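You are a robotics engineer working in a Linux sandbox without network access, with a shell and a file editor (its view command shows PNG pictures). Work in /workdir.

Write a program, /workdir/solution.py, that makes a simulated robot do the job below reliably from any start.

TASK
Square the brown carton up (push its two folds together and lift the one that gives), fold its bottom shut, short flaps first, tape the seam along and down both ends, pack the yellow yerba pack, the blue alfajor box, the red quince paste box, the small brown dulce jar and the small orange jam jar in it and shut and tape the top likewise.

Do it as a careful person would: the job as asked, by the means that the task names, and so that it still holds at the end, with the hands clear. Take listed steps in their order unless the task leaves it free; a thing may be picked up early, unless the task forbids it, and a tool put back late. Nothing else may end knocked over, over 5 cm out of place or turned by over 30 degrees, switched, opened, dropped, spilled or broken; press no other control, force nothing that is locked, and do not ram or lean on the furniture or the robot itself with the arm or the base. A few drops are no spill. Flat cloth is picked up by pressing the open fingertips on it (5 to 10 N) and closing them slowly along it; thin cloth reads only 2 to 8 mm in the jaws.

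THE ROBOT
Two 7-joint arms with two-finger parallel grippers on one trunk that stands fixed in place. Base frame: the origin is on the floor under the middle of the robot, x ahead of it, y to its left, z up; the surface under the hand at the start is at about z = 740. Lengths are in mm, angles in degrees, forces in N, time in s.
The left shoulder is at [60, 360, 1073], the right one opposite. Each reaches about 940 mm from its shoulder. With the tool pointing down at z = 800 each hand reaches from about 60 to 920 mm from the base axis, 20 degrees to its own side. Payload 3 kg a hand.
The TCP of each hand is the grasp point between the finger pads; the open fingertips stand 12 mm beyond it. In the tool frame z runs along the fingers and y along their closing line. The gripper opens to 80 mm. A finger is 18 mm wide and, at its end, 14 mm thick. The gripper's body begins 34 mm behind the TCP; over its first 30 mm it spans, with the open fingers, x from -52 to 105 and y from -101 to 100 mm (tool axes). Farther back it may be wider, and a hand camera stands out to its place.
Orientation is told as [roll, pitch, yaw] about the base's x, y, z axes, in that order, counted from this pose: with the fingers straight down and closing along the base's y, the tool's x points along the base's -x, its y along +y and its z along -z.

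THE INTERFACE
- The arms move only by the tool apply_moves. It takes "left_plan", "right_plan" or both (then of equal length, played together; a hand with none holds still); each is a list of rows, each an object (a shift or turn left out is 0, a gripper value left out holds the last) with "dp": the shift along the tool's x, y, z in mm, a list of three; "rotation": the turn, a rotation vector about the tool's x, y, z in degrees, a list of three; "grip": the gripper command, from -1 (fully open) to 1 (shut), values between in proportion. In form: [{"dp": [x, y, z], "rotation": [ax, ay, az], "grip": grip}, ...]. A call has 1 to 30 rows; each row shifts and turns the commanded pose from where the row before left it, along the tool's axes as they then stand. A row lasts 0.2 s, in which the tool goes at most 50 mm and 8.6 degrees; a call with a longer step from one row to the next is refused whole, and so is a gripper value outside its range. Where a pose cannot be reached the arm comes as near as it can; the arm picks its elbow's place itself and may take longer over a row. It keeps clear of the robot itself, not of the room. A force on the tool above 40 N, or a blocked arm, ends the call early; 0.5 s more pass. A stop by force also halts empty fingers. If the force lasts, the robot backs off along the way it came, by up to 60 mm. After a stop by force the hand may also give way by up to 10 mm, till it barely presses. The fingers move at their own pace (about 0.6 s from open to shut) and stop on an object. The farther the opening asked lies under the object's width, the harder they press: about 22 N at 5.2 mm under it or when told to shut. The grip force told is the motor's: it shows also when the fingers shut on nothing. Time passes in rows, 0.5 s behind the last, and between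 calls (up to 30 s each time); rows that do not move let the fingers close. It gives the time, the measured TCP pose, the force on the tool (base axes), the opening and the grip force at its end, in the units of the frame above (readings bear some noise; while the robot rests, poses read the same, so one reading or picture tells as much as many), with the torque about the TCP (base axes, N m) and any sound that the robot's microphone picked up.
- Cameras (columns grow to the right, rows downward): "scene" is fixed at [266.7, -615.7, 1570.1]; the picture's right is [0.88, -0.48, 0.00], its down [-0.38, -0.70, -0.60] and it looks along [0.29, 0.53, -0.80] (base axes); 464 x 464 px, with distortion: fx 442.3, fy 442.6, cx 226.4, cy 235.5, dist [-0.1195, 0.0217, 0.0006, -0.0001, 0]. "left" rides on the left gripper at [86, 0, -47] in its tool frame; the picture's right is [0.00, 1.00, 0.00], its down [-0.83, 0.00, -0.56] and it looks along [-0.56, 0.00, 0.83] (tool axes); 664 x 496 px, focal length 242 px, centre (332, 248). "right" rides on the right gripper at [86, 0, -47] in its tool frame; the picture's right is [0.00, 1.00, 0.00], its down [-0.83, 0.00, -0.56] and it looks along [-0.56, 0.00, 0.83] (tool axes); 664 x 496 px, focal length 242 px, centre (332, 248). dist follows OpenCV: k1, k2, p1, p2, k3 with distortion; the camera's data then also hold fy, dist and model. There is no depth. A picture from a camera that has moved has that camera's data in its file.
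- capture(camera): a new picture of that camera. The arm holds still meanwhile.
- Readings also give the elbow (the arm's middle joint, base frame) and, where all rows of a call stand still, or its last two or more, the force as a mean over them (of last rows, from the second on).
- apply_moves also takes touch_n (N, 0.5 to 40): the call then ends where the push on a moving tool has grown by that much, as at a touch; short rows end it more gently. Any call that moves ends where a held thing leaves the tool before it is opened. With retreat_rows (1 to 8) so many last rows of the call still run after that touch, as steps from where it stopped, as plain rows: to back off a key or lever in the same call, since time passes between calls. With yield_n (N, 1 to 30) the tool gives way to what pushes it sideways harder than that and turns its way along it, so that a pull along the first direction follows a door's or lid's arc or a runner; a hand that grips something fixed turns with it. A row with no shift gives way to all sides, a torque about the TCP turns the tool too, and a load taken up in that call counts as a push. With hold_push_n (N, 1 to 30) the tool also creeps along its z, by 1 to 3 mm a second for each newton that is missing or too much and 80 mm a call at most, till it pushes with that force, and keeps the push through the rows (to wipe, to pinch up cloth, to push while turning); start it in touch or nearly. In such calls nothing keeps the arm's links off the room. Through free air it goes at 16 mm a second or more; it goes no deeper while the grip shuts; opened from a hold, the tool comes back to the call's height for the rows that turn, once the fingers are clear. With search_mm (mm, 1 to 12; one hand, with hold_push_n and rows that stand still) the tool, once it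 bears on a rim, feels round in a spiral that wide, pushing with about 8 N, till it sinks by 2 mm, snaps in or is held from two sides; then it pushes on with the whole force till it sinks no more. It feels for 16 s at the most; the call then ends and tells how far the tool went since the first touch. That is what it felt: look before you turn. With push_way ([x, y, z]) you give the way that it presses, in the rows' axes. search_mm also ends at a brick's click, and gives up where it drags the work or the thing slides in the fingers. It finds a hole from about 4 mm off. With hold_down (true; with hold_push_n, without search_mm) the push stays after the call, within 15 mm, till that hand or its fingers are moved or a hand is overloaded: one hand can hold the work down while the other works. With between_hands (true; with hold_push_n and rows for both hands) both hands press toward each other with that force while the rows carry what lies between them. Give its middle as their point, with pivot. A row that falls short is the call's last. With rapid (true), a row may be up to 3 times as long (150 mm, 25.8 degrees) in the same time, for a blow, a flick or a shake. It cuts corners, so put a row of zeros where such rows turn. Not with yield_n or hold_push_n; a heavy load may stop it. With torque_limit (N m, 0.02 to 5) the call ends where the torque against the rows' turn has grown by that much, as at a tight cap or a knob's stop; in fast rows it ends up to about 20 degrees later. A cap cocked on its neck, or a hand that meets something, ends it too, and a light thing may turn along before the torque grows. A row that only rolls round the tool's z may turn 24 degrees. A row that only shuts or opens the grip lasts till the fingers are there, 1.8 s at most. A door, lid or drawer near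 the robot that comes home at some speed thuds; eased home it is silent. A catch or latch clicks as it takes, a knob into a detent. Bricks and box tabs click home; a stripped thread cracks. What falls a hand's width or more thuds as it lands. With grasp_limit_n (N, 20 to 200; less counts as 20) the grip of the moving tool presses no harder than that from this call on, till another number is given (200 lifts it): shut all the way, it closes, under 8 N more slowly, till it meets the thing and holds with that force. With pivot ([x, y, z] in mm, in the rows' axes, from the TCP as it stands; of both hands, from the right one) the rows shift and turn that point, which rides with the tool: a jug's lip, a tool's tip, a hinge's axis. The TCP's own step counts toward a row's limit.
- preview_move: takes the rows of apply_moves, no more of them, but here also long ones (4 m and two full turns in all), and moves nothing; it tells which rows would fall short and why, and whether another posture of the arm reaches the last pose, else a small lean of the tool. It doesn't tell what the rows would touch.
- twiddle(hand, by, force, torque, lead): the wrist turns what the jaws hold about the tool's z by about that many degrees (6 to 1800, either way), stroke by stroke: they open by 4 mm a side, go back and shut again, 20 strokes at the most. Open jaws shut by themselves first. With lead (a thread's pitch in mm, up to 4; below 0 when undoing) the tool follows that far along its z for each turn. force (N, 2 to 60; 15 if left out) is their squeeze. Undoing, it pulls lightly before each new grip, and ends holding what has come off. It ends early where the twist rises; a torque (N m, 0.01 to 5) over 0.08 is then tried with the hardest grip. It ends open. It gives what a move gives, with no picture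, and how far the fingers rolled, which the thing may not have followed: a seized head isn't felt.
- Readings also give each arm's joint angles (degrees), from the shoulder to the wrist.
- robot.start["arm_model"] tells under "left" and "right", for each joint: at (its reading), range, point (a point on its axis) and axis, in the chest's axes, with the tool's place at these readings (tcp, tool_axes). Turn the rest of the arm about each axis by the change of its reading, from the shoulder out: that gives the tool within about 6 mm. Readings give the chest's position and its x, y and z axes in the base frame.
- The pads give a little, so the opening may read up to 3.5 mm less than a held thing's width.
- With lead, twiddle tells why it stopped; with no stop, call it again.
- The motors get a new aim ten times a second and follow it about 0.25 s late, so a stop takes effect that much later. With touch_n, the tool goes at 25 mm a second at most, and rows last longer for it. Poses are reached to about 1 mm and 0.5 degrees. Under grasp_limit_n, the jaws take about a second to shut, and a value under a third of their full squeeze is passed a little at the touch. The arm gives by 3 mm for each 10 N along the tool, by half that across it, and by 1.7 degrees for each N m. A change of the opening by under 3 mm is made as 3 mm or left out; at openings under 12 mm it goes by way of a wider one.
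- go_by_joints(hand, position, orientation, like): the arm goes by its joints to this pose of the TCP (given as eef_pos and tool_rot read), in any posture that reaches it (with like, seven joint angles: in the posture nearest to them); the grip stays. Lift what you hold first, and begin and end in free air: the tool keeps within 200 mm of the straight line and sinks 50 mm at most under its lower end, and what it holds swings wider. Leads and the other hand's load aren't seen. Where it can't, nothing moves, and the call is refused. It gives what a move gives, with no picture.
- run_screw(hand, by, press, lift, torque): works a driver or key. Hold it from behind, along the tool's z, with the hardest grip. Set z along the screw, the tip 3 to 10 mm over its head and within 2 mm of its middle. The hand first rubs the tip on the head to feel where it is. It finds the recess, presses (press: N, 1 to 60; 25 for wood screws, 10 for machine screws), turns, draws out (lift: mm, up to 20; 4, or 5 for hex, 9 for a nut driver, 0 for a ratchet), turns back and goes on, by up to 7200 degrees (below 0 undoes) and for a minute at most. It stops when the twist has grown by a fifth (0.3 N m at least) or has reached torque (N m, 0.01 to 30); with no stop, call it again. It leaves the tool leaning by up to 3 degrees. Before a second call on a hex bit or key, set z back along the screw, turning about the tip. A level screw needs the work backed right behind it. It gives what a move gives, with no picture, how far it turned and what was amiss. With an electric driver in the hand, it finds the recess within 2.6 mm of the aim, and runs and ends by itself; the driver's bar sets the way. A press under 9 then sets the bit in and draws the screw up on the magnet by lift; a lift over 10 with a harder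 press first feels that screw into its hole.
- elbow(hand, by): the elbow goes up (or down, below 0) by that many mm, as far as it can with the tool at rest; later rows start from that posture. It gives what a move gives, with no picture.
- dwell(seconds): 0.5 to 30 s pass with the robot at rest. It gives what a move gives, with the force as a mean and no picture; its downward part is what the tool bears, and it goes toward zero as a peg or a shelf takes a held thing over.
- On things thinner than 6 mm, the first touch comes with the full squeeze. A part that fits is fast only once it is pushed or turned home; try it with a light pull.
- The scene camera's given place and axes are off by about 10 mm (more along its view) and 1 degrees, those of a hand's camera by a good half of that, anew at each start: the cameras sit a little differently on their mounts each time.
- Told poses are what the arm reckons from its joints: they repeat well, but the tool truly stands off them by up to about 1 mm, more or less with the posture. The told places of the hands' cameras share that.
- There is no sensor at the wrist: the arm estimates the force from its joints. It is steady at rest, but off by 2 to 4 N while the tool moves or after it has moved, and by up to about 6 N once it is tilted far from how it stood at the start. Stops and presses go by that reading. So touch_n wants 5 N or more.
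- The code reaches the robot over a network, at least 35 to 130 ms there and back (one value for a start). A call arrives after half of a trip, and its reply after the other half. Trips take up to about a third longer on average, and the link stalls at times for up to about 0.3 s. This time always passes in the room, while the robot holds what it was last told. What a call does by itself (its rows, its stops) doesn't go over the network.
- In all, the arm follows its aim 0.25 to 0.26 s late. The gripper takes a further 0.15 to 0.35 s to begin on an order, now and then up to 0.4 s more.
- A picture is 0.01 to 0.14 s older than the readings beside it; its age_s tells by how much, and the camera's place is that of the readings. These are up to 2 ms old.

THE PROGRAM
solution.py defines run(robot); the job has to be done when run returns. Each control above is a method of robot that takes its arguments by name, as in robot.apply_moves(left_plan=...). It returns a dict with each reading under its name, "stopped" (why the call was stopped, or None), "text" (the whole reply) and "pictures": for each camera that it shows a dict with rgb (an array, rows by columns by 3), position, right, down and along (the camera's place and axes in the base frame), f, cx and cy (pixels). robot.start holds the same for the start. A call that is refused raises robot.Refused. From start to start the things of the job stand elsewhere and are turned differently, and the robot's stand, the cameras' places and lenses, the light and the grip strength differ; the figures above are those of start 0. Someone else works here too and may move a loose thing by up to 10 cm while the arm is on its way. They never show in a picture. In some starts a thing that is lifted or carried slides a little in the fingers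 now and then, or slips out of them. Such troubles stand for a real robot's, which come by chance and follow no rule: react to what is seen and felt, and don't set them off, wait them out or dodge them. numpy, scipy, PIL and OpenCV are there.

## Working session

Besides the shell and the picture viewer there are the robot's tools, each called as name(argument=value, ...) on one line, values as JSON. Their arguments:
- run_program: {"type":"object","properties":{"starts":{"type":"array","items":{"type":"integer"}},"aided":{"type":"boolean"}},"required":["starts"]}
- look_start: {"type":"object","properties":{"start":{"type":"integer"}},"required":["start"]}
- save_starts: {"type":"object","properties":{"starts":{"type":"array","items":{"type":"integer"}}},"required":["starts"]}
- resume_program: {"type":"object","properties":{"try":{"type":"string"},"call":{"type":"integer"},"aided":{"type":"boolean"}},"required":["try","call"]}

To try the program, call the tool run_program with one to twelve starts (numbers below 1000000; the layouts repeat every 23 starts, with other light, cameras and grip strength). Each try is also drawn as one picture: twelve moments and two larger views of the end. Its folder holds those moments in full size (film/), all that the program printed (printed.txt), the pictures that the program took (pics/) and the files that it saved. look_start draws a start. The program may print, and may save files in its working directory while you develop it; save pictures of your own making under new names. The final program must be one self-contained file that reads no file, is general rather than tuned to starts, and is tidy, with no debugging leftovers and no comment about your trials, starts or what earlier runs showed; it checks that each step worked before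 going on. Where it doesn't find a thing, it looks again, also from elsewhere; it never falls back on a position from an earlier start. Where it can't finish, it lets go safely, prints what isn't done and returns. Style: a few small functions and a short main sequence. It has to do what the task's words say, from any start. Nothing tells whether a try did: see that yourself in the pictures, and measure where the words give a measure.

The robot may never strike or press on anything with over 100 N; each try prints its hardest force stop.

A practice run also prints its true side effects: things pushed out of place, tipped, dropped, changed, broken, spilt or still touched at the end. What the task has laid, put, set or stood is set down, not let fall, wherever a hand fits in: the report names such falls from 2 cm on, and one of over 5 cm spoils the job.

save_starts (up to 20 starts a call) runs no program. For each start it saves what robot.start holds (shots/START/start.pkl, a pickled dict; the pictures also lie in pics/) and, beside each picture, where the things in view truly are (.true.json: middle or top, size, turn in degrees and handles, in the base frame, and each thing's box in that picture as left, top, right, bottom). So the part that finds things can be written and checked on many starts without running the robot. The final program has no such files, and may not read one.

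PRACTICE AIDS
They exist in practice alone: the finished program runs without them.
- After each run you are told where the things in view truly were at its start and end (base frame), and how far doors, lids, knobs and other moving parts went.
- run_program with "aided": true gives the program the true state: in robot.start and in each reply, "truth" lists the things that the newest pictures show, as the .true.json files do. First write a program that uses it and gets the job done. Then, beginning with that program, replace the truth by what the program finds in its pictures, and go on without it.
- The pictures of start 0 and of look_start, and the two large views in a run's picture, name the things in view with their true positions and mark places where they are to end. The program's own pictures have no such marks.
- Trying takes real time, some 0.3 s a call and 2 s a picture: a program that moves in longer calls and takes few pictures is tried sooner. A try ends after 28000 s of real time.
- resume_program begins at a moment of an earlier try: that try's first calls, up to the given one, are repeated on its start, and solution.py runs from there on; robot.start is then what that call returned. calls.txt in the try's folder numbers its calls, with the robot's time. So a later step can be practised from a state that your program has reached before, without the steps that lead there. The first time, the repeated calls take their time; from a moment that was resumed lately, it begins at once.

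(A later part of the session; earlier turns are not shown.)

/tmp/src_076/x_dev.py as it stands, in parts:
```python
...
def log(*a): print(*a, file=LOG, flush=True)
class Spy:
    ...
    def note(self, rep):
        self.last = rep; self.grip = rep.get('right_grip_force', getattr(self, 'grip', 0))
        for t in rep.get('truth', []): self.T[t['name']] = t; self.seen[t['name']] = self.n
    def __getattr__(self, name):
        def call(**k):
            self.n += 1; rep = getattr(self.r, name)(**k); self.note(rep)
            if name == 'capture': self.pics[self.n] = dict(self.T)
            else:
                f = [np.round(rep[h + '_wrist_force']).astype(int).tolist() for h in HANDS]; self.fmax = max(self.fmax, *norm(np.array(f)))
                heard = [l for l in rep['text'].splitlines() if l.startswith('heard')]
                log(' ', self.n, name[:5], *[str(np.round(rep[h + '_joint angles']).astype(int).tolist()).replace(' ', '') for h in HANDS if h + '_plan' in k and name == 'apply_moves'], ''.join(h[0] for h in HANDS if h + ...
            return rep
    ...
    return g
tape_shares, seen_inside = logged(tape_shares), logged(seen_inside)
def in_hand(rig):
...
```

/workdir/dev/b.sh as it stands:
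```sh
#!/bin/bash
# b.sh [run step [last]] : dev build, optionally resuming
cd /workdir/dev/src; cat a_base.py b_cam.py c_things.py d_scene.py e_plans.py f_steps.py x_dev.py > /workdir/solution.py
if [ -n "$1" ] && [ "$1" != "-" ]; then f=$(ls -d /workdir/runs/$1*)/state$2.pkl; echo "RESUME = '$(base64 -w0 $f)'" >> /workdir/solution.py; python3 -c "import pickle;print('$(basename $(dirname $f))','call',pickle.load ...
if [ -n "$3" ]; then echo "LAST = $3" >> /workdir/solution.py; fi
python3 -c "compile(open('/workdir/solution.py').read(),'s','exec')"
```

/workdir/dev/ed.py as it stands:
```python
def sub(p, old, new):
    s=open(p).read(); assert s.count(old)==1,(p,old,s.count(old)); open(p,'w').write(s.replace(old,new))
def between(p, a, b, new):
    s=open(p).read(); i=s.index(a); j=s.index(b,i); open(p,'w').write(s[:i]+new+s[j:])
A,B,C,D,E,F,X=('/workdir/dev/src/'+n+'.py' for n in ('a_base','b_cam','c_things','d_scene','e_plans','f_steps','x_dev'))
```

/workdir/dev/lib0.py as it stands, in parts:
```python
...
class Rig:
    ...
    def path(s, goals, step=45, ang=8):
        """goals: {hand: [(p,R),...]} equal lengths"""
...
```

```bash
cd /workdir/dev; sleep 150; tail -n +18 /tmp/mk.txt; sed -i 's/^tape_shares, seen_inside = logged(tape_shares), logged(seen_inside)/tape_shares, seen_inside, edge_contrast = logged(tape_shares), logged(seen_inside), logged(edge_contrast)/' src/x_dev.py; python3 - <<'EOF'
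import sys; sys.path.insert(0,'/workdir/dev')
from ed import *
sub(X,"            self.n += 1; rep = getattr(self.r, name)(**k); self.note(rep)\n","""            self.n += 1
            try: rep = getattr(self.r, name)(**k)
            except self.Refused as e: log('REFUSED', self.n, name, str(e)[:200], {a: np.round(b).tolist() for a, b in k.items() if a in ('position', 'like')}); raise
            self.note(rep)
""")
EOF
./b.sh
```

```text
17 200  (441 -176 -18) g22 m[8,11] (441 -176 -18) g22 m[8,11]   (446 -221 18) g20 m[9] 4s cage2:16/76  (466 -129 49) g21 m[22,27,10,32,26] 5s J15OK {} 26s 
18 396      (541 -231 16) g31 m[20] 3s cage2:19/161  (558 -229 27) g28 m[18,29,16,32,22] 6s [qui 0 l-24] [qui 0 l-30] J13 J14OK {} 34s 
19 400      (572 -182 20) g31 m[18] 2s cage0:24/129  (567 -178 29) g41 m[18,30,19,32,28] 13s J11 J12 J13 J14 J15OK {} 45s 
20 398      (549 -118 18) g33 m[20] 3s cage0:22/117  (541 -133 36) g53 m[18,29,19,32,26] 21s J11 J12 J13 J14 J15OK {} 72s 
22 398      (548 -167 13) g34 m[29] 2s cage3:20/157  (567 -178 29) g46 m[17,30,19,32,28] 11s [alf 0 l-24] J14 J15OK {} 38s 
```

run_program(starts=[1,3,4,5,6,10,14,16,17,18,21,22], aided=true)

```text
start 1: the program ran to its end; ended at 1245 s after 842 calls; force stops 0; side effects: none; picture: runs/078_start1/film.png
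truly, at the start (base frame, mm): brown carton middle [747.0, -172.0, 742.0], turned -112.0 degrees; yellow yerba pack middle [738.0, 192.0, 775.0], turned 65.0 degrees; brown carton inside top [706.0, -156.0, 823.0], turned -112.0 degrees; blue alfajor box middle [654.0, 231.0, 771.0], turned 65.0 degrees; red quince paste box middle [860.0, 136.0, 767.0], turned 65.0 degrees; small brown dulce jar middle [784.0, 114.0, 779.0], turned 65.0 degrees; small orange jam jar middle [828.0, 208.0, 779.0], turned 65.0 degrees; brown carton back bottom flap middle [603.0, -287.0, 751.0], turned to 0.0 degrees (shut 90.0, open 0.0); brown carton back wall middle [688.0, -321.0, 751.0], turned to 178.0 degrees (shut 90.0, open 0.0); brown carton front bottom flap middle [663.0, -138.0, 742.0], turned to 0.0 degrees (shut 90.0, open 0.0); brown carton left bottom flap middle [681.0, -103.0, 748.0], turned to 0.0 degrees (shut 90.0, open 0.0); brown carton back top flap middle [773.0, -355.0, 751.0], turned to 0.0 degrees (shut 90.0, open 0.0); brown carton left wall middle [762.0, -135.0, 748.0], turned to 2.0 degrees (shut 90.0, open 0.0); green parts tray middle [749.0, 187.0, 746.0], turned 65.0 degrees; brown carton front top flap middle [832.0, -206.0, 742.0], turned to 0.0 degrees (shut 90.0, open 0.0); brown carton left top flap middle [843.0, -168.0, 748.0], turned to 0.0 degrees (shut 90.0, open 0.0)
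truly, at the end (base frame, mm): brown carton middle [567.0, -108.0, 792.0], turned 24.0 degrees; brown carton right top flap middle [674.0, -151.0, 839.0], turned to 89.8 degrees (shut 90.0, open 0.0); brown carton left top flap middle [525.0, -215.0, 839.0], turned to 89.8 degrees (shut 90.0, open 0.0); brown carton front top flap middle [583.0, -145.0, 843.0], turned to 90.0 degrees (shut 90.0, open 0.0); brown carton back top flap middle [617.0, -220.0, 843.0], turned to 90.0 degrees (shut 90.0, open 0.0); brown carton left wall middle [488.0, -232.0, 792.0], turned to 89.6 degrees (shut 90.0, open 0.0); brown carton right wall middle [711.0, -134.0, 792.0], turned to 89.6 degrees (shut 90.0, open 0.0); brown carton back wall middle [633.0, -258.0, 792.0], turned to 90.4 degrees (shut 90.0, open 0.0); green parts tray middle [750.0, 187.0, 746.0], turned 65.0 degrees; red tape gun middle [689.0, -587.0, 769.0], turned 11.0 degrees
truly, parts that move: brown carton back bottom flap turns from 90 (shut) to 0 (open) degrees: 0 at the start, 0 to 90.2 on the way, 90 at the end; brown carton back wall turns from 90 (shut) to 0 (open) degrees: 178 at the start, 46 to 178 on the way, 90.4 at the end; brown carton front bottom flap turns from 90 (shut) to 0 (open) degrees: 0 at the start, -0.2 to 90.3 on the way, 90 at the end; brown carton left bottom flap turns from 90 (shut) to 0 (open) degrees: 0 at the start, 0 to 162 on the way, 89.7 at the end; brown carton back top flap turns from 90 (shut) to 0 (open) degrees: 0 at the start, -65.8 to 90 on the way, 90 at the end; brown carton left wall turns from 90 (shut) to 0 (open) degrees: 2 at the start, 2 to 134 on the way, 89.6 at the end; brown carton front top flap turns from 90 (shut) to 0 (open) degrees: 0 at the start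, -64.5 to 90.1 on the way, 90 at the end; brown carton left top flap turns from 90 (shut) to 0 (open) degrees: 0 at the start, -0.1 to 97.4 on the way, 89.8 at the end
Trying to pack the quince box: an arm fell short of its aim.
Letting go: an arm fell short of its aim.
Trying to pack the quince box: an arm fell short of its aim.
Letting go: an arm fell short of its aim.
Trying to pack the dulce jar: the dulce jar is not where it was seen.
all done 842 2217

start 3: the program ran to its end; ended at 993 s after 634 calls; force stops 0; side effects: none; picture: runs/078_start3/film.png
truly, at the start (base frame, mm): brown carton middle [610.0, -235.0, 742.0], turned -90.0 degrees; yellow yerba pack middle [567.0, 80.0, 775.0], turned 158.0 degrees; brown carton inside top [565.0, -235.0, 823.0], turned -90.0 degrees; blue alfajor box middle [533.0, -5.0, 771.0], turned 158.0 degrees; red quince paste box middle [618.0, 205.0, 767.0], turned 158.0 degrees; small brown dulce jar middle [643.0, 130.0, 779.0], turned 158.0 degrees; small orange jam jar middle [547.0, 169.0, 779.0], turned 158.0 degrees; brown carton front bottom flap middle [519.0, -235.0, 742.0], turned to 0.0 degrees (shut 90.0, open 0.0); brown carton left bottom flap middle [523.0, -195.0, 748.0], turned to 0.0 degrees (shut 90.0, open 0.0); green parts tray middle [572.0, 92.0, 746.0], turned 158.0 degrees; brown carton back bottom flap middle [519.0, -395.0, 751.0], turned to 0.0 degrees (shut 90.0, open 0.0); brown carton left wall middle [610.0, -195.0, 748.0], turned to 2.0 degrees (shut 90.0, open 0.0); brown carton back wall middle [610.0, -395.0, 751.0], turned to 178.0 degrees (shut 90.0, open 0.0); brown carton left top flap middle [697.0, -195.0, 748.0], turned to 0.0 degrees (shut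 90.0, open 0.0); brown carton front top flap middle [701.0, -235.0, 742.0], turned to 0.0 degrees (shut 90.0, open 0.0); brown carton back top flap middle [701.0, -395.0, 751.0], turned to 0.0 degrees (shut 90.0, open 0.0)
truly, at the end (base frame, mm): brown carton middle [519.0, -168.0, 792.0], turned 27.0 degrees; brown carton right top flap middle [629.0, -204.0, 839.0], turned to 89.8 degrees (shut 90.0, open 0.0); brown carton left top flap middle [485.0, -278.0, 839.0], turned to 89.8 degrees (shut 90.0, open 0.0); brown carton front top flap middle [537.0, -205.0, 843.0], turned to 90.1 degrees (shut 90.0, open 0.0); brown carton back top flap middle [577.0, -277.0, 843.0], turned to 90.0 degrees (shut 90.0, open 0.0); brown carton left wall middle [449.0, -297.0, 792.0], turned to 89.4 degrees (shut 90.0, open 0.0); brown carton right wall middle [665.0, -185.0, 792.0], turned to 89.4 degrees (shut 90.0, open 0.0); brown carton back wall middle [595.0, -313.0, 792.0], turned to 90.6 degrees (shut 90.0, open 0.0); green parts tray middle [572.0, 92.0, 746.0], turned 158.0 degrees; red tape gun middle [630.0, -635.0, 769.0], turned 0.0 degrees
truly, parts that move: brown carton front bottom flap turns from 90 (shut) to 0 (open) degrees: 0 at the start, 0 to 90.3 on the way, 90 at the end; brown carton left bottom flap turns from 90 (shut) to 0 (open) degrees: 0 at the start, 0 to 163.6 on the way, 89.7 at the end; brown carton back bottom flap turns from 90 (shut) to 0 (open) degrees: 0 at the start, 0 to 90.2 on the way, 90 at the end; brown carton left wall turns from 90 (shut) to 0 (open) degrees: 2 at the start, 2 to 134.2 on the way, 89.4 at the end; brown carton back wall turns from 90 (shut) to 0 (open) degrees: 178 at the start, 45.8 to 178 on the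 way, 90.6 at the end; brown carton left top flap turns from 90 (shut) to 0 (open) degrees: 0 at the start, -0.2 to 99.2 on the way, 89.8 at the end; brown carton front top flap turns from 90 (shut) to 0 (open) degrees: 0 at the start, -64.6 to 90.1 on the way, 90.1 at the end; brown carton back top flap turns from 90 (shut) to 0 (open) degrees: 0 at the start, -66.5 to 90 on the way, 90 at the end
all done 634 1676

start 4: the program ran to its end; ended at 1044 s after 644 calls; force stops 0; side effects: none; picture: runs/078_start4/film.png
truly, at the start (base frame, mm): brown carton middle [619.0, -287.0, 742.0], turned -66.0 degrees; yellow yerba pack middle [812.0, 95.0, 775.0], turned 155.0 degrees; brown carton inside top [578.0, -305.0, 823.0], turned -66.0 degrees; blue alfajor box middle [773.0, 12.0, 771.0], turned 155.0 degrees; red quince paste box middle [869.0, 218.0, 767.0], turned 155.0 degrees; small brown dulce jar middle [891.0, 141.0, 779.0], turned 155.0 degrees; small orange jam jar middle [796.0, 185.0, 779.0], turned 155.0 degrees; brown carton left wall middle [603.0, -251.0, 748.0], turned to 2.0 degrees (shut 90.0, open 0.0); brown carton left bottom flap middle [523.0, -286.0, 748.0], turned to 0.0 degrees (shut 90.0, open 0.0); dessert plate middle [540.0, 828.0, 875.0], turned 0.0 degrees; brown carton front bottom flap middle [535.0, -324.0, 742.0], turned to 0.0 degrees (shut 90.0, open 0.0); alfajor middle [570.0, 828.0, 889.0], turned 0.0 degrees; brown carton left top flap middle [683.0, -216.0, 748.0], turned to 0.0 degrees (shut 90.0, open 0.0); brown carton front top flap middle [703.0, -251.0, 742.0], turned to 0.0 degrees (shut 90.0, open 0.0); brown carton back wall middle [683.0, -434.0, 751.0], turned to 178.0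 degrees (shut 90.0, open 0.0); brown carton back bottom flap middle [599.0, -470.0, 751.0], turned to 0.0 degrees (shut 90.0, open 0.0)
truly, at the end (base frame, mm): brown carton middle [566.0, -105.0, 792.0], turned 21.0 degrees; brown carton right top flap middle [672.0, -151.0, 839.0], turned to 89.8 degrees (shut 90.0, open 0.0); brown carton left top flap middle [521.0, -210.0, 839.0], turned to 89.8 degrees (shut 90.0, open 0.0); brown carton front top flap middle [580.0, -143.0, 843.0], turned to 90.1 degrees (shut 90.0, open 0.0); brown carton back top flap middle [613.0, -218.0, 843.0], turned to 90.0 degrees (shut 90.0, open 0.0); brown carton left wall middle [483.0, -225.0, 792.0], turned to 89.0 degrees (shut 90.0, open 0.0); brown carton right wall middle [710.0, -136.0, 792.0], turned to 89.0 degrees (shut 90.0, open 0.0); brown carton back wall middle [628.0, -256.0, 792.0], turned to 91.0 degrees (shut 90.0, open 0.0); green parts tray middle [817.0, 107.0, 746.0], turned 155.0 degrees; red tape gun middle [737.0, -639.0, 769.0], turned 24.0 degrees
truly, parts that move: brown carton left wall turns from 90 (shut) to 0 (open) degrees: 2 at the start, 2 to 134.5 on the way, 89 at the end; brown carton left bottom flap turns from 90 (shut) to 0 (open) degrees: 0 at the start, 0 to 161.1 on the way, 89.7 at the end; brown carton front bottom flap turns from 90 (shut) to 0 (open) degrees: 0 at the start, 0 to 90.3 on the way, 90 at the end; brown carton left top flap turns from 90 (shut) to 0 (open) degrees: 0 at the start, -0.5 to 99.4 on the way, 89.8 at the end; brown carton front top flap turns from 90 (shut) to 0 (open) degrees: 0 at the start, -65 to 90.1 on the way, 90.1 at the end; brown carton back wall turns from 90 (shut) to 0 (open) degrees: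 178 at the start, 45.5 to 178 on the way, 91 at the end; brown carton back bottom flap turns from 90 (shut) to 0 (open) degrees: 0 at the start, 0 to 90.2 on the way, 90 at the end; brown carton back top flap turns from 90 (shut) to 0 (open) degrees: 0 at the start, -67.2 to 90 on the way, 90 at the end
all done 644 1851

start 5: the program ran to its end; ended at 1000 s after 587 calls; force stops 0; side effects: none; picture: runs/078_start5/film.png
truly, at the start (base frame, mm): brown carton middle [598.0, -124.0, 742.0], turned -78.0 degrees; yellow yerba pack middle [677.0, 216.0, 775.0], turned -106.0 degrees; brown carton inside top [555.0, -134.0, 823.0], turned -78.0 degrees; blue alfajor box middle [766.0, 191.0, 771.0], turned -106.0 degrees; red quince paste box middle [547.0, 252.0, 767.0], turned -106.0 degrees; small brown dulce jar middle [619.0, 286.0, 779.0], turned -106.0 degrees; small orange jam jar middle [591.0, 186.0, 779.0], turned -106.0 degrees; brown carton back bottom flap middle [542.0, -300.0, 751.0], turned to 0.0 degrees (shut 90.0, open 0.0); brown carton back wall middle [632.0, -281.0, 751.0], turned to 178.0 degrees (shut 90.0, open 0.0); brown carton front bottom flap middle [509.0, -143.0, 742.0], turned to 0.0 degrees (shut 90.0, open 0.0); brown carton left bottom flap middle [505.0, -103.0, 748.0], turned to 0.0 degrees (shut 90.0, open 0.0); brown carton left wall middle [590.0, -85.0, 748.0], turned to 2.0 degrees (shut 90.0, open 0.0); brown carton back top flap middle [721.0, -262.0, 751.0], turned to 0.0 degrees (shut 90.0, open 0.0); brown carton front top flap middle [688.0, -105.0, 742.0], turned to 0.0 degrees (shut 90.0, open 0.0); brown carton left top flap middle [676.0, -67.0, 748.0], turned to 0.0 degrees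 (shut 90.0, open 0.0); green parts tray middle [664.0, 219.0, 746.0], turned -106.0 degrees
truly, at the end (base frame, mm): brown carton middle [550.0, -128.0, 792.0], turned 27.0 degrees; brown carton right top flap middle [660.0, -164.0, 839.0], turned to 89.9 degrees (shut 90.0, open 0.0); brown carton left top flap middle [515.0, -237.0, 839.0], turned to 89.9 degrees (shut 90.0, open 0.0); brown carton back top flap middle [607.0, -237.0, 843.0], turned to 90.1 degrees (shut 90.0, open 0.0); brown carton front top flap middle [568.0, -164.0, 843.0], turned to 90.2 degrees (shut 90.0, open 0.0); brown carton right wall middle [696.0, -145.0, 792.0], turned to 89.5 degrees (shut 90.0, open 0.0); brown carton left wall middle [479.0, -256.0, 792.0], turned to 89.5 degrees (shut 90.0, open 0.0); brown carton back wall middle [626.0, -273.0, 792.0], turned to 90.5 degrees (shut 90.0, open 0.0); red tape gun middle [672.0, -529.0, 769.0], turned -4.0 degrees; green parts tray middle [664.0, 219.0, 746.0], turned -106.0 degrees
truly, parts that move: brown carton back bottom flap turns from 90 (shut) to 0 (open) degrees: 0 at the start, 0 to 90 on the way, 90 at the end; brown carton back wall turns from 90 (shut) to 0 (open) degrees: 178 at the start, 46 to 178 on the way, 90.5 at the end; brown carton front bottom flap turns from 90 (shut) to 0 (open) degrees: 0 at the start, -0.1 to 90.1 on the way, 90 at the end; brown carton left bottom flap turns from 90 (shut) to 0 (open) degrees: 0 at the start, 0 to 163 on the way, 89.7 at the end; brown carton left wall turns from 90 (shut) to 0 (open) degrees: 2 at the start, 2 to 134 on the way, 89.5 at the end; brown carton back top flap turns from 90 (shut) to 0 (open) degrees: 0 at the start, -66.2 to 90.1 on the way,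 90.1 at the end; brown carton front top flap turns from 90 (shut) to 0 (open) degrees: 0 at the start, -64.3 to 90.2 on the way, 90.2 at the end; brown carton left top flap turns from 90 (shut) to 0 (open) degrees: 0 at the start, 0 to 99.2 on the way, 89.9 at the end
all done 587 1827

start 6: the program ran to its end; ended at 1016 s after 626 calls; force stops 0; side effects: none; picture: runs/078_start6/film.png
truly, at the start (base frame, mm): brown carton middle [606.0, -113.0, 742.0], turned -103.0 degrees; yellow yerba pack middle [654.0, 174.0, 775.0], turned 95.0 degrees; brown carton inside top [563.0, -103.0, 823.0], turned -103.0 degrees; blue alfajor box middle [562.0, 166.0, 771.0], turned 95.0 degrees; red quince paste box middle [789.0, 186.0, 767.0], turned 95.0 degrees; small brown dulce jar middle [733.0, 129.0, 779.0], turned 95.0 degrees; small orange jam jar middle [724.0, 232.0, 779.0], turned 95.0 degrees; brown carton back bottom flap middle [481.0, -248.0, 751.0], turned to 0.0 degrees (shut 90.0, open 0.0); brown carton back wall middle [570.0, -269.0, 751.0], turned to 178.0 degrees (shut 90.0, open 0.0); brown carton front bottom flap middle [518.0, -93.0, 742.0], turned to 0.0 degrees (shut 90.0, open 0.0); brown carton left bottom flap middle [530.0, -55.0, 748.0], turned to 0.0 degrees (shut 90.0, open 0.0); brown carton left wall middle [616.0, -74.0, 748.0], turned to 2.0 degrees (shut 90.0, open 0.0); brown carton back top flap middle [659.0, -290.0, 751.0], turned to 0.0 degrees (shut 90.0, open 0.0); brown carton front top flap middle [695.0, -134.0, 742.0], turned to 0.0 degrees (shut 90.0, open 0.0); brown carton left top flap middle [701.0, -94.0, 748.0], turned to 0.0 degrees (shut 90.0, open 0.0); green parts tray middle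 [667.0, 175.0, 746.0], turned 95.0 degrees
truly, at the end (base frame, mm): brown carton middle [489.0, -78.0, 792.0], turned 38.0 degrees; brown carton right top flap middle [604.0, -93.0, 839.0], turned to 89.8 degrees (shut 90.0, open 0.0); brown carton left top flap middle [475.0, -192.0, 839.0], turned to 89.8 degrees (shut 90.0, open 0.0); brown carton front top flap middle [514.0, -110.0, 843.0], turned to 90.1 degrees (shut 90.0, open 0.0); brown carton right wall middle [636.0, -68.0, 792.0], turned to 89.4 degrees (shut 90.0, open 0.0); brown carton left wall middle [444.0, -217.0, 792.0], turned to 89.4 degrees (shut 90.0, open 0.0); brown carton back top flap middle [566.0, -175.0, 843.0], turned to 90.0 degrees (shut 90.0, open 0.0); brown carton back wall middle [591.0, -207.0, 792.0], turned to 90.6 degrees (shut 90.0, open 0.0); green parts tray middle [667.0, 175.0, 746.0], turned 95.0 degrees; red tape gun middle [598.0, -530.0, 769.0], turned 15.0 degrees; carton leaflet middle [959.0, -42.0, 873.0], turned -87.0 degrees
truly, parts that move: brown carton back bottom flap turns from 90 (shut) to 0 (open) degrees: 0 at the start, 0 to 90.2 on the way, 90 at the end; brown carton back wall turns from 90 (shut) to 0 (open) degrees: 178 at the start, 45.8 to 178 on the way, 90.6 at the end; brown carton front bottom flap turns from 90 (shut) to 0 (open) degrees: 0 at the start, 0 to 90.3 on the way, 90 at the end; brown carton left bottom flap turns from 90 (shut) to 0 (open) degrees: 0 at the start, 0 to 163 on the way, 89.7 at the end; brown carton left wall turns from 90 (shut) to 0 (open) degrees: 2 at the start, 2 to 134.2 on the way, 89.4 at the end; brown carton back top flap turns from 90 (shut) to 0 (open) degrees: 0 at the start, -66.5 to 90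 on the way, 90 at the end; brown carton front top flap turns from 90 (shut) to 0 (open) degrees: 0 at the start, -65.6 to 90.2 on the way, 90.1 at the end; brown carton left top flap turns from 90 (shut) to 0 (open) degrees: 0 at the start, -0.2 to 99.6 on the way, 89.8 at the end
all done 626 1795

start 10: the program ran to its end; ended at 1008 s after 644 calls; force stops 0; side effects: none; picture: runs/078_start10/film.png
truly, at the start (base frame, mm): brown carton middle [499.0, -237.0, 742.0], turned -63.0 degrees; yellow yerba pack middle [655.0, 80.0, 775.0], turned 169.0 degrees; brown carton inside top [460.0, -257.0, 823.0], turned -63.0 degrees; blue alfajor box middle [637.0, -10.0, 771.0], turned 169.0 degrees; red quince paste box middle [680.0, 213.0, 767.0], turned 169.0 degrees; small brown dulce jar middle [720.0, 144.0, 779.0], turned 169.0 degrees; small orange jam jar middle [618.0, 164.0, 779.0], turned 169.0 degrees; brown carton left wall middle [481.0, -201.0, 748.0], turned to 2.0 degrees (shut 90.0, open 0.0); green parts tray middle [657.0, 93.0, 746.0], turned 169.0 degrees; brown carton left bottom flap middle [403.0, -241.0, 748.0], turned to 0.0 degrees (shut 90.0, open 0.0); brown carton front bottom flap middle [418.0, -278.0, 742.0], turned to 0.0 degrees (shut 90.0, open 0.0); brown carton left top flap middle [559.0, -161.0, 748.0], turned to 0.0 degrees (shut 90.0, open 0.0); brown carton front top flap middle [581.0, -195.0, 742.0], turned to 0.0 degrees (shut 90.0, open 0.0); brown carton back wall middle [572.0, -379.0, 751.0], turned to 178.0 degrees (shut 90.0, open 0.0); brown carton back bottom flap middle [491.0, -421.0, 751.0], turned to 0.0 degrees (shut 90.0, open 0.0); brown carton back top flap middle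 [653.0, -337.0, 751.0], turned to 0.0 degrees (shut 90.0, open 0.0)
truly, at the end (base frame, mm): brown carton middle [490.0, -181.0, 792.0], turned 37.0 degrees; brown carton right top flap middle [604.0, -197.0, 839.0], turned to 89.8 degrees (shut 90.0, open 0.0); brown carton left top flap middle [474.0, -295.0, 839.0], turned to 89.8 degrees (shut 90.0, open 0.0); brown carton front top flap middle [514.0, -213.0, 843.0], turned to 90.1 degrees (shut 90.0, open 0.0); brown carton back top flap middle [564.0, -279.0, 843.0], turned to 90.1 degrees (shut 90.0, open 0.0); brown carton right wall middle [637.0, -173.0, 792.0], turned to 89.7 degrees (shut 90.0, open 0.0); brown carton left wall middle [442.0, -319.0, 792.0], turned to 89.7 degrees (shut 90.0, open 0.0); brown carton back wall middle [589.0, -311.0, 792.0], turned to 90.3 degrees (shut 90.0, open 0.0); green parts tray middle [657.0, 93.0, 746.0], turned 169.0 degrees; red tape gun middle [579.0, -654.0, 769.0], turned 9.0 degrees
truly, parts that move: brown carton left wall turns from 90 (shut) to 0 (open) degrees: 2 at the start, 2 to 134.2 on the way, 89.7 at the end; brown carton left bottom flap turns from 90 (shut) to 0 (open) degrees: 0 at the start, 0 to 160.2 on the way, 89.7 at the end; brown carton front bottom flap turns from 90 (shut) to 0 (open) degrees: 0 at the start, -0.2 to 90.3 on the way, 90 at the end; brown carton left top flap turns from 90 (shut) to 0 (open) degrees: 0 at the start, 0 to 100.2 on the way, 89.8 at the end; brown carton front top flap turns from 90 (shut) to 0 (open) degrees: 0 at the start, -64.5 to 90.1 on the way, 90.1 at the end; brown carton back wall turns from 90 (shut) to 0 (open) degrees: 178 at the start, 45.8 to 178 on the way, 90.3 at the end; brown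 carton back bottom flap turns from 90 (shut) to 0 (open) degrees: 0 at the start, 0 to 90.2 on the way, 90 at the end; brown carton back top flap turns from 90 (shut) to 0 (open) degrees: 0 at the start, -67 to 90.1 on the way, 90.1 at the end
Trying to tape the bottom: stopped in row 7 (right hand): the held thing left the tool; the commanded pose is now the measured one.
all done 644 1661

start 14: the program ran to its end; ended at 939 s after 596 calls; force stops 0; side effects: none; picture: runs/078_start14/film.png
truly, at the start (base frame, mm): brown carton middle [587.0, -199.0, 742.0], turned -96.0 degrees; yellow yerba pack middle [553.0, 86.0, 775.0], turned -77.0 degrees; brown carton inside top [542.0, -195.0, 823.0], turned -96.0 degrees; blue alfajor box middle [643.0, 107.0, 771.0], turned -77.0 degrees; red quince paste box middle [421.0, 56.0, 767.0], turned -77.0 degrees; small brown dulce jar middle [468.0, 120.0, 779.0], turned -77.0 degrees; small orange jam jar middle [491.0, 19.0, 779.0], turned -77.0 degrees; brown carton back bottom flap middle [479.0, -349.0, 751.0], turned to 0.0 degrees (shut 90.0, open 0.0); brown carton back wall middle [570.0, -358.0, 751.0], turned to 178.0 degrees (shut 90.0, open 0.0); green parts tray middle [540.0, 83.0, 746.0], turned -77.0 degrees; brown carton back top flap middle [661.0, -368.0, 751.0], turned to 0.0 degrees (shut 90.0, open 0.0); brown carton front bottom flap middle [496.0, -190.0, 742.0], turned to 0.0 degrees (shut 90.0, open 0.0); brown carton left bottom flap middle [504.0, -151.0, 748.0], turned to 0.0 degrees (shut 90.0, open 0.0); brown carton left wall middle [591.0, -159.0, 748.0], turned to 2.0 degrees (shut 90.0, open 0.0); brown carton front top flap middle [677.0, -209.0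, 742.0], turned to 0.0 degrees (shut 90.0, open 0.0); red tape gun middle [550.0, -625.0, 769.0], turned 19.0 degrees
truly, at the end (base frame, mm): brown carton middle [536.0, -155.0, 792.0], turned 28.0 degrees; brown carton right top flap middle [646.0, -190.0, 839.0], turned to 89.7 degrees (shut 90.0, open 0.0); brown carton left top flap middle [503.0, -266.0, 839.0], turned to 89.7 degrees (shut 90.0, open 0.0); brown carton front top flap middle [555.0, -191.0, 843.0], turned to 90.0 degrees (shut 90.0, open 0.0); brown carton back top flap middle [594.0, -264.0, 843.0], turned to 90.0 degrees (shut 90.0, open 0.0); brown carton right wall middle [682.0, -171.0, 792.0], turned to 89.8 degrees (shut 90.0, open 0.0); brown carton left wall middle [467.0, -285.0, 792.0], turned to 89.8 degrees (shut 90.0, open 0.0); brown carton back wall middle [613.0, -300.0, 792.0], turned to 90.2 degrees (shut 90.0, open 0.0); red tape gun middle [551.0, -625.0, 769.0], turned 20.0 degrees; green parts tray middle [540.0, 83.0, 746.0], turned -77.0 degrees; carton leaflet middle [874.0, -201.0, 873.0], turned -90.0 degrees
truly, parts that move: brown carton back bottom flap turns from 90 (shut) to 0 (open) degrees: 0 at the start, 0 to 90.2 on the way, 90 at the end; brown carton back wall turns from 90 (shut) to 0 (open) degrees: 178 at the start, 45.7 to 178 on the way, 90.2 at the end; brown carton back top flap turns from 90 (shut) to 0 (open) degrees: 0 at the start, -66.2 to 90 on the way, 90 at the end; brown carton front bottom flap turns from 90 (shut) to 0 (open) degrees: 0 at the start, 0 to 90.3 on the way, 90 at the end; brown carton left bottom flap turns from 90 (shut) to 0 (open) degrees: 0 at the start, 0 to 160.9 on the way, 89.7 at the end; brown carton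 left wall turns from 90 (shut) to 0 (open) degrees: 2 at the start, 2 to 134.3 on the way, 89.8 at the end; brown carton front top flap turns from 90 (shut) to 0 (open) degrees: 0 at the start, -64.4 to 90.1 on the way, 90 at the end; brown carton left top flap turns from 90 (shut) to 0 (open) degrees: 0 at the start, -0.6 to 99.3 on the way, 89.7 at the end
all done 596 1574

start 16: the program ran to its end; ended at 965 s after 606 calls; force stops 0; side effects: none; picture: runs/078_start16/film.png
truly, at the start (base frame, mm): brown carton middle [663.0, -274.0, 742.0], turned -64.0 degrees; yellow yerba pack middle [664.0, 43.0, 775.0], turned 180.0 degrees; brown carton inside top [623.0, -293.0, 823.0], turned -64.0 degrees; blue alfajor box middle [664.0, -49.0, 771.0], turned 180.0 degrees; red quince paste box middle [664.0, 178.0, 767.0], turned 180.0 degrees; small brown dulce jar middle [716.0, 118.0, 779.0], turned 180.0 degrees; small orange jam jar middle [612.0, 118.0, 779.0], turned 180.0 degrees; green parts tray middle [664.0, 56.0, 746.0], turned 180.0 degrees; brown carton left bottom flap middle [567.0, -276.0, 748.0], turned to 0.0 degrees (shut 90.0, open 0.0); brown carton front bottom flap middle [581.0, -314.0, 742.0], turned to 0.0 degrees (shut 90.0, open 0.0); brown carton left wall middle [646.0, -238.0, 748.0], turned to 2.0 degrees (shut 90.0, open 0.0); brown carton back bottom flap middle [651.0, -458.0, 751.0], turned to 0.0 degrees (shut 90.0, open 0.0); brown carton left top flap middle [724.0, -200.0, 748.0], turned to 0.0 degrees (shut 90.0, open 0.0); brown carton back wall middle [733.0, -418.0, 751.0], turned to 178.0 degrees (shut 90.0, open 0.0); brown carton front top flap middle [745.0, -234.0, 742.0],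 turned to 0.0 degrees (shut 90.0, open 0.0); brown carton back top flap middle [815.0, -378.0, 751.0], turned to 0.0 degrees (shut 90.0, open 0.0)
truly, at the end (base frame, mm): brown carton middle [517.0, -176.0, 792.0], turned 27.0 degrees; brown carton right top flap middle [627.0, -212.0, 839.0], turned to 89.7 degrees (shut 90.0, open 0.0); brown carton left top flap middle [483.0, -286.0, 839.0], turned to 89.7 degrees (shut 90.0, open 0.0); brown carton front top flap middle [536.0, -212.0, 843.0], turned to 90.0 degrees (shut 90.0, open 0.0); brown carton back top flap middle [574.0, -285.0, 843.0], turned to 90.0 degrees (shut 90.0, open 0.0); brown carton right wall middle [663.0, -193.0, 792.0], turned to 89.6 degrees (shut 90.0, open 0.0); brown carton left wall middle [447.0, -304.0, 792.0], turned to 89.6 degrees (shut 90.0, open 0.0); brown carton back wall middle [593.0, -321.0, 792.0], turned to 90.4 degrees (shut 90.0, open 0.0); green parts tray middle [664.0, 56.0, 746.0], turned 180.0 degrees; red tape gun middle [676.0, -649.0, 769.0], turned 8.0 degrees
truly, parts that move: brown carton left bottom flap turns from 90 (shut) to 0 (open) degrees: 0 at the start, 0 to 160.7 on the way, 89.7 at the end; brown carton front bottom flap turns from 90 (shut) to 0 (open) degrees: 0 at the start, -0.3 to 90.3 on the way, 90 at the end; brown carton left wall turns from 90 (shut) to 0 (open) degrees: 2 at the start, 2 to 134 on the way, 89.6 at the end; brown carton back bottom flap turns from 90 (shut) to 0 (open) degrees: 0 at the start, 0 to 90.2 on the way, 90 at the end; brown carton left top flap turns from 90 (shut) to 0 (open) degrees: 0 at the start, -0.4 to 100 on the way, 89.7 at the end; brown carton back wall turns from 90 (shut) to 0 (open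) degrees: 178 at the start, 46 to 178 on the way, 90.4 at the end; brown carton front top flap turns from 90 (shut) to 0 (open) degrees: 0 at the start, -64.3 to 90 on the way, 90 at the end; brown carton back top flap turns from 90 (shut) to 0 (open) degrees: 0 at the start, -65.8 to 90 on the way, 90 at the end
all done 606 1656

start 17: the program ran to its end; ended at 1297 s after 842 calls; force stops 0; side effects: parcel gun is still touched; picture: runs/078_start17/film.png
truly, at the start (base frame, mm): brown carton middle [474.0, -175.0, 742.0], turned -94.0 degrees; yellow yerba pack middle [486.0, 148.0, 775.0], turned 109.0 degrees; brown carton inside top [429.0, -172.0, 823.0], turned -94.0 degrees; blue alfajor box middle [399.0, 118.0, 771.0], turned 109.0 degrees; red quince paste box middle [614.0, 192.0, 767.0], turned 109.0 degrees; small brown dulce jar middle [574.0, 123.0, 779.0], turned 109.0 degrees; small orange jam jar middle [540.0, 222.0, 779.0], turned 109.0 degrees; carton leaflet middle [724.0, -236.0, 873.0], turned -89.0 degrees; brown carton front top flap middle [565.0, -181.0, 742.0], turned to 0.0 degrees (shut 90.0, open 0.0); brown carton left top flap middle [564.0, -141.0, 748.0], turned to 0.0 degrees (shut 90.0, open 0.0); brown carton back top flap middle [555.0, -340.0, 751.0], turned to 0.0 degrees (shut 90.0, open 0.0); brown carton left wall middle [477.0, -135.0, 748.0], turned to 2.0 degrees (shut 90.0, open 0.0); brown carton back wall middle [464.0, -335.0, 751.0], turned to 178.0 degrees (shut 90.0, open 0.0); brown carton left bottom flap middle [389.0, -129.0, 748.0], turned to 0.0 degrees (shut 90.0, open 0.0); brown carton front bottom flap middle [383.0, -169.0, 742.0], turned to 0.0 degrees (shut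 90.0, open 0.0); brown carton back bottom flap middle [372.0, -329.0, 751.0], turned to 0.0 degrees (shut 90.0, open 0.0)
truly, at the end (base frame, mm): brown carton middle [404.0, -86.0, 792.0], turned 48.0 degrees; red tape gun middle [406.0, -624.0, 941.0], turned -21.0 degrees; brown carton front top flap middle [434.0, -114.0, 843.0], turned to 90.3 degrees (shut 90.0, open 0.0); brown carton right top flap middle [520.0, -81.0, 839.0], turned to 90.0 degrees (shut 90.0, open 0.0); brown carton back top flap middle [496.0, -168.0, 843.0], turned to 90.2 degrees (shut 90.0, open 0.0); brown carton left top flap middle [410.0, -200.0, 839.0], turned to 90.0 degrees (shut 90.0, open 0.0); brown carton right wall middle [547.0, -51.0, 792.0], turned to 89.2 degrees (shut 90.0, open 0.0); brown carton back wall middle [526.0, -195.0, 792.0], turned to 90.8 degrees (shut 90.0, open 0.0); brown carton left wall middle [383.0, -231.0, 792.0], turned to 89.2 degrees (shut 90.0, open 0.0); green parts tray middle [499.0, 152.0, 746.0], turned 109.0 degrees; carton leaflet middle [724.0, -236.0, 873.0], turned -89.0 degrees
truly, parts that move: brown carton front top flap turns from 90 (shut) to 0 (open) degrees: 0 at the start, -65.6 to 90.3 on the way, 90.3 at the end; brown carton left top flap turns from 90 (shut) to 0 (open) degrees: 0 at the start, -0.3 to 100.8 on the way, 90 at the end; brown carton back top flap turns from 90 (shut) to 0 (open) degrees: 0 at the start, -67 to 90.2 on the way, 90.2 at the end; brown carton left wall turns from 90 (shut) to 0 (open) degrees: 2 at the start, 2 to 134.3 on the way, 89.2 at the end; brown carton back wall turns from 90 (shut) to 0 (open) degrees: 178 at the start, 45.7 to 178 on the way, 90.8 at the end; brown carton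 left bottom flap turns from 90 (shut) to 0 (open) degrees: 0 at the start, 0 to 162.9 on the way, 89.7 at the end; brown carton front bottom flap turns from 90 (shut) to 0 (open) degrees: 0 at the start, -0.2 to 90.3 on the way, 90 at the end; brown carton back bottom flap turns from 90 (shut) to 0 (open) degrees: 0 at the start, 0 to 90.2 on the way, 90 at the end
Trying to tape the top: the right arm finds no free way.
Letting go: the right arm finds no free way.
Trying to tape the top: the right arm finds no free way.
Letting go: the right arm finds no free way.
Trying to tape the top: the right arm finds no free way.
Letting go: the right arm finds no free way.
Trying to tape the top: the right arm finds no free way.
Letting go: the right arm finds no free way.
failed at tape the top 839 Trouble('gave up')

start 18: the program ran to its end; ended at 814 s after 516 calls; force stops 3, the hardest at 55 N; side effects: parcel tray was pushed out of place; picture: runs/078_start18/film.png
truly, at the start (base frame, mm): brown carton middle [564.0, -245.0, 742.0], turned -81.0 degrees; yellow yerba pack middle [733.0, 24.0, 775.0], turned 90.0 degrees; brown carton inside top [519.0, -252.0, 823.0], turned -81.0 degrees; blue alfajor box middle [641.0, 24.0, 771.0], turned 90.0 degrees; red quince paste box middle [868.0, 23.0, 767.0], turned 90.0 degrees; small brown dulce jar middle [808.0, -28.0, 779.0], turned 90.0 degrees; small orange jam jar middle [808.0, 76.0, 779.0], turned 90.0 degrees; green parts tray middle [746.0, 24.0, 746.0], turned 90.0 degrees; brown carton left bottom flap middle [471.0, -219.0, 748.0], turned to 0.0 degrees (shut 90.0, open 0.0); brown carton front bottom flap middle [473.0, -259.0, 742.0], turned to 0.0 degrees (shut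 90.0, open 0.0); brown carton left wall middle [557.0, -205.0, 748.0], turned to 2.0 degrees (shut 90.0, open 0.0); brown carton back bottom flap middle [498.0, -417.0, 751.0], turned to 0.0 degrees (shut 90.0, open 0.0); brown carton back wall middle [588.0, -403.0, 751.0], turned to 178.0 degrees (shut 90.0, open 0.0); brown carton left top flap middle [644.0, -192.0, 748.0], turned to 0.0 degrees (shut 90.0, open 0.0); brown carton front top flap middle [654.0, -231.0, 742.0], turned to 0.0 degrees (shut 90.0, open 0.0); brown carton back top flap middle [678.0, -389.0, 751.0], turned to 0.0 degrees (shut 90.0, open 0.0)
truly, at the end (base frame, mm): brown carton middle [494.0, -177.0, 792.0], turned 29.0 degrees; yellow yerba pack middle [460.0, -283.0, 777.0], turned -55.0 degrees; brown carton inside top [534.0, -248.0, 748.0], turned 29.0 degrees; blue alfajor box middle [611.0, -200.0, 773.0], turned -65.0 degrees; red quince paste box middle [939.0, 2.0, 767.0], turned 88.0 degrees; small brown dulce jar middle [600.0, -20.0, 766.0], turned 88.0 degrees; small orange jam jar middle [709.0, 64.0, 779.0], turned 89.0 degrees; brown carton right top flap middle [641.0, -188.0, 880.0], turned to 1.5 degrees (shut 90.0, open 0.0); brown carton right wall middle [642.0, -188.0, 792.0], turned to 88.8 degrees (shut 90.0, open 0.0); brown carton front top flap middle [484.0, -159.0, 878.0], turned to -30.8 degrees (shut 90.0, open 0.0); green parts tray middle [809.0, 10.0, 746.0], turned 88.0 degrees; brown carton left top flap middle [429.0, -308.0, 880.0], turned to -0.4 degrees (shut 90.0, open 0.0); brown carton right bottom flap middle [607.0, -208.0, 746.0], turned to 89.8 degrees (shut 90.0, open 0.0); brown carton back top flap middle [588.0, -337.0, 878.0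], turned to -31.3 degrees (shut 90.0, open 0.0); brown carton front bottom flap middle [514.0, -213.0, 742.0], turned to 90.1 degrees (shut 90.0, open 0.0); brown carton left wall middle [430.0, -308.0, 792.0], turned to 88.8 degrees (shut 90.0, open 0.0)
truly, parts that move: brown carton left bottom flap turns from 90 (shut) to 0 (open) degrees: 0 at the start, 0 to 163.7 on the way, 89.8 at the end; brown carton front bottom flap turns from 90 (shut) to 0 (open) degrees: 0 at the start, 0 to 90.3 on the way, 90.1 at the end; brown carton left wall turns from 90 (shut) to 0 (open) degrees: 2 at the start, 2 to 134 on the way, 88.8 at the end; brown carton back bottom flap turns from 90 (shut) to 0 (open) degrees: 0 at the start, 0 to 90.2 on the way, 90.1 at the end; brown carton back wall turns from 90 (shut) to 0 (open) degrees: 178 at the start, 46 to 178 on the way, 91.2 at the end; brown carton left top flap turns from 90 (shut) to 0 (open) degrees: 0 at the start, -0.4 to 0 on the way, -0.4 at the end; brown carton front top flap turns from 90 (shut) to 0 (open) degrees: 0 at the start, -65.3 to 1.7 on the way, -30.8 at the end; brown carton back top flap turns from 90 (shut) to 0 (open) degrees: 0 at the start, -66.7 to 0.8 on the way, -31.3 at the end
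Trying to pack the quince box: stopped in row 4 (left hand): the force on the tool passed its limit at 40 N (the readings are from after the stop); the commanded pose is now the measured one.
Letting go: stopped in row 6 (left hand): the force on the tool passed its limit at 53 N (the readings are from after the stop); the commanded pose is now the measured one.
Trying to pack the quince box: an arm fell short of its aim.
Letting go: an arm fell short of its aim.
Trying to pack the quince box: a place is out of reach.
Letting go: stopped in row 6 (left hand): the force on the tool passed its limit at 55 N (the readings are from after the stop); the commanded pose is now the measured one.
Trying to pack the quince box: a place is out of reach.
failed at pack the quince box 513 Trouble('gave up')

start 21: the program ran to its end; ended at 1037 s after 638 calls; force stops 1, the hardest at 40 N; side effects: none; picture: runs/078_start21/film.png
truly, at the start (base frame, mm): brown carton middle [669.0, -41.0, 742.0], turned -96.0 degrees; yellow yerba pack middle [826.0, 294.0, 775.0], turned 8.0 degrees; brown carton inside top [625.0, -37.0, 823.0], turned -96.0 degrees; blue alfajor box middle [813.0, 385.0, 771.0], turned 8.0 degrees; red quince paste box middle [846.0, 160.0, 767.0], turned 8.0 degrees; small brown dulce jar middle [786.0, 212.0, 779.0], turned 8.0 degrees; small orange jam jar middle [888.0, 227.0, 779.0], turned 8.0 degrees; brown carton back bottom flap middle [563.0, -191.0, 751.0], turned to 0.0 degrees (shut 90.0, open 0.0); brown carton front bottom flap middle [578.0, -32.0, 742.0], turned to 0.0 degrees (shut 90.0, open 0.0); brown carton back wall middle [654.0, -200.0, 751.0], turned to 178.0 degrees (shut 90.0, open 0.0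); brown carton left bottom flap middle [586.0, 7.0, 748.0], turned to 0.0 degrees (shut 90.0, open 0.0); brown carton left wall middle [673.0, -1.0, 748.0], turned to 2.0 degrees (shut 90.0, open 0.0); brown carton back top flap middle [745.0, -209.0, 751.0], turned to 0.0 degrees (shut 90.0, open 0.0); brown carton front top flap middle [760.0, -50.0, 742.0], turned to 0.0 degrees (shut 90.0, open 0.0); brown carton left top flap middle [760.0, -9.0, 748.0], turned to 0.0 degrees (shut 90.0, open 0.0); green parts tray middle [828.0, 281.0, 746.0], turned 8.0 degrees
truly, at the end (base frame, mm): brown carton middle [571.0, -108.0, 792.0], turned 24.0 degrees; brown carton right top flap middle [680.0, -149.0, 839.0], turned to 89.9 degrees (shut 90.0, open 0.0); brown carton left top flap middle [532.0, -215.0, 839.0], turned to 89.9 degrees (shut 90.0, open 0.0); brown carton front top flap middle [588.0, -145.0, 843.0], turned to 90.2 degrees (shut 90.0, open 0.0); brown carton back top flap middle [624.0, -219.0, 843.0], turned to 90.1 degrees (shut 90.0, open 0.0); brown carton right wall middle [717.0, -132.0, 792.0], turned to 89.3 degrees (shut 90.0, open 0.0); brown carton left wall middle [495.0, -232.0, 792.0], turned to 89.3 degrees (shut 90.0, open 0.0); brown carton back wall middle [640.0, -256.0, 792.0], turned to 90.7 degrees (shut 90.0, open 0.0); red tape gun middle [716.0, -452.0, 769.0], turned -20.0 degrees; green parts tray middle [828.0, 281.0, 746.0], turned 8.0 degrees
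truly, parts that move: brown carton back bottom flap turns from 90 (shut) to 0 (open) degrees: 0 at the start, 0 to 90.2 on the way, 90 at the end; brown carton front bottom flap turns from 90 (shut) to 0 (open) degrees: 0 at the start, -0.2 to 90.3 on the way, 90 at the end; brown carton back wall turns from 90 (shut) to 0 (open) degrees: 178 at the start, 45.7 to 178 on the way, 90.7 at the end; brown carton left bottom flap turns from 90 (shut) to 0 (open) degrees: 0 at the start, 0 to 162.8 on the way, 89.7 at the end; brown carton left wall turns from 90 (shut) to 0 (open) degrees: 2 at the start, 2 to 134.3 on the way, 89.3 at the end; brown carton back top flap turns from 90 (shut) to 0 (open) degrees: 0 at the start, -66.5 to 90.1 on the way, 90.1 at the end; brown carton front top flap turns from 90 (shut) to 0 (open) degrees: 0 at the start, -64.8 to 90.2 on the way, 90.2 at the end; brown carton left top flap turns from 90 (shut) to 0 (open) degrees: 0 at the start, -0.2 to 98.3 on the way, 89.9 at the end
Trying to pack the alfajor box: stopped in row 6 (left hand): the force on the tool passed its limit at 40 N (the readings are from after the stop); the commanded pose is now the measured one.
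all done 638 1951

start 22: the program ran to its end; ended at 1133 s after 831 calls; force stops 0; side effects: none; picture: runs/078_start22/film.png
truly, at the start (base frame, mm): yellow yerba pack middle [772.0, 74.0, 775.0], turned -99.0 degrees; brown carton inside top [537.0, -256.0, 823.0], turned -84.0 degrees; blue alfajor box middle [862.0, 59.0, 771.0], turned -99.0 degrees; red quince paste box middle [638.0, 97.0, 767.0], turned -99.0 degrees; small brown dulce jar middle [706.0, 138.0, 779.0], turned -99.0 degrees; small orange jam jar middle [689.0, 35.0, 779.0], turned -99.0 degrees; brown carton back bottom flap middle [506.0, -420.0, 751.0], turned to 0.0 degrees (shut 90.0, open 0.0); alfajor middle [470.0, 828.0, 889.0], turned 0.0 degrees; dessert plate middle [440.0, 828.0, 875.0], turned 0.0 degrees; brown carton back wall middle [597.0, -410.0, 751.0], turned to 178.0 degrees (shut 90.0, open 0.0); brown carton front bottom flap middle [490.0, -260.0, 742.0], turned to 0.0 degrees (shut 90.0, open 0.0); brown carton left bottom flap middle [490.0, -220.0, 748.0], turned to 0.0 degrees (shut 90.0, open 0.0); brown carton left wall middle [577.0, -211.0, 748.0], turned to 2.0 degrees (shut 90.0, open 0.0); brown carton back top flap middle [688.0, -401.0, 751.0], turned to 0.0 degrees (shut 90.0, open 0.0); brown carton front top flap middle [672.0, -242.0, 742.0], turned to 0.0 degrees (shut 90.0, open 0.0); brown carton left top flap middle [664.0, -202.0, 748.0], turned to 0.0 degrees (shut 90.0, open 0.0)
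truly, at the end (base frame, mm): brown carton middle [514.0, -110.0, 792.0], turned 30.0 degrees; yellow yerba pack middle [476.0, -218.0, 777.0], turned 125.0 degrees; brown carton inside top [556.0, -180.0, 748.0], turned 30.0 degrees; blue alfajor box middle [631.0, -134.0, 773.0], turned 114.0 degrees; red quince paste box middle [514.0, -195.0, 770.0], turned 126.0 degrees; small brown dulce jar middle [698.0, 147.0, 779.0], turned -108.0 degrees; small orange jam jar middle [689.0, 35.0, 779.0], turned -99.0 degrees; brown carton left top flap middle [451.0, -242.0, 880.0], turned to -0.3 degrees (shut 90.0, open 0.0); brown carton back top flap middle [608.0, -269.0, 878.0], turned to -31.2 degrees (shut 90.0, open 0.0); brown carton right top flap middle [662.0, -118.0, 880.0], turned to -1.4 degrees (shut 90.0, open 0.0); brown carton front top flap middle [504.0, -92.0, 878.0], turned to -30.4 degrees (shut 90.0, open 0.0); brown carton left wall middle [451.0, -242.0, 792.0], turned to 89.8 degrees (shut 90.0, open 0.0); brown carton back wall middle [598.0, -251.0, 792.0], turned to 90.2 degrees (shut 90.0, open 0.0); green parts tray middle [759.0, 77.0, 746.0], turned -99.0 degrees; brown carton right wall middle [661.0, -119.0, 792.0], turned to 89.8 degrees (shut 90.0, open 0.0); brown carton left bottom flap middle [486.0, -221.0, 746.0], turned to 89.8 degrees (shut 90.0, open 0.0)
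truly, parts that move: brown carton back bottom flap turns from 90 (shut) to 0 (open) degrees: 0 at the start, 0 to 90.3 on the way, 90.1 at the end; brown carton back wall turns from 90 (shut) to 0 (open) degrees: 178 at the start, 45.9 to 178 on the way, 90.2 at the end; brown carton front bottom flap turns from 90 (shut) to 0 (open) degrees: 0 at the start, 0 to 90.3 on the way, 90.1 at the end; brown carton left bottom flap turns from 90 (shut) to 0 (open) degrees: 0 at the start, 0 to 163 on the way, 89.8 at the end; brown carton left wall turns from 90 (shut) to 0 (open) degrees: 2 at the start, 2 to 134.1 on the way, 89.8 at the end; brown carton back top flap turns from 90 (shut) to 0 (open) degrees: 0 at the start, -66.6 to 0.9 on the way, -31.2 at the end; brown carton front top flap turns from 90 (shut) to 0 (open) degrees: 0 at the start, -64.9 to 1.5 on the way, -30.4 at the end; brown carton left top flap turns from 90 (shut) to 0 (open) degrees: 0 at the start, -0.3 to 0 on the way, -0.3 at the end
Trying to pack the dulce jar: the dulce jar is not where it was seen.
Trying to pack the dulce jar: the dulce jar is not where it was seen.
Trying to pack the dulce jar: the dulce jar is not where it was seen.
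Trying to pack the dulce jar: the dulce jar is not where it was seen.
failed at pack the dulce jar 828 Trouble('gave up')
```

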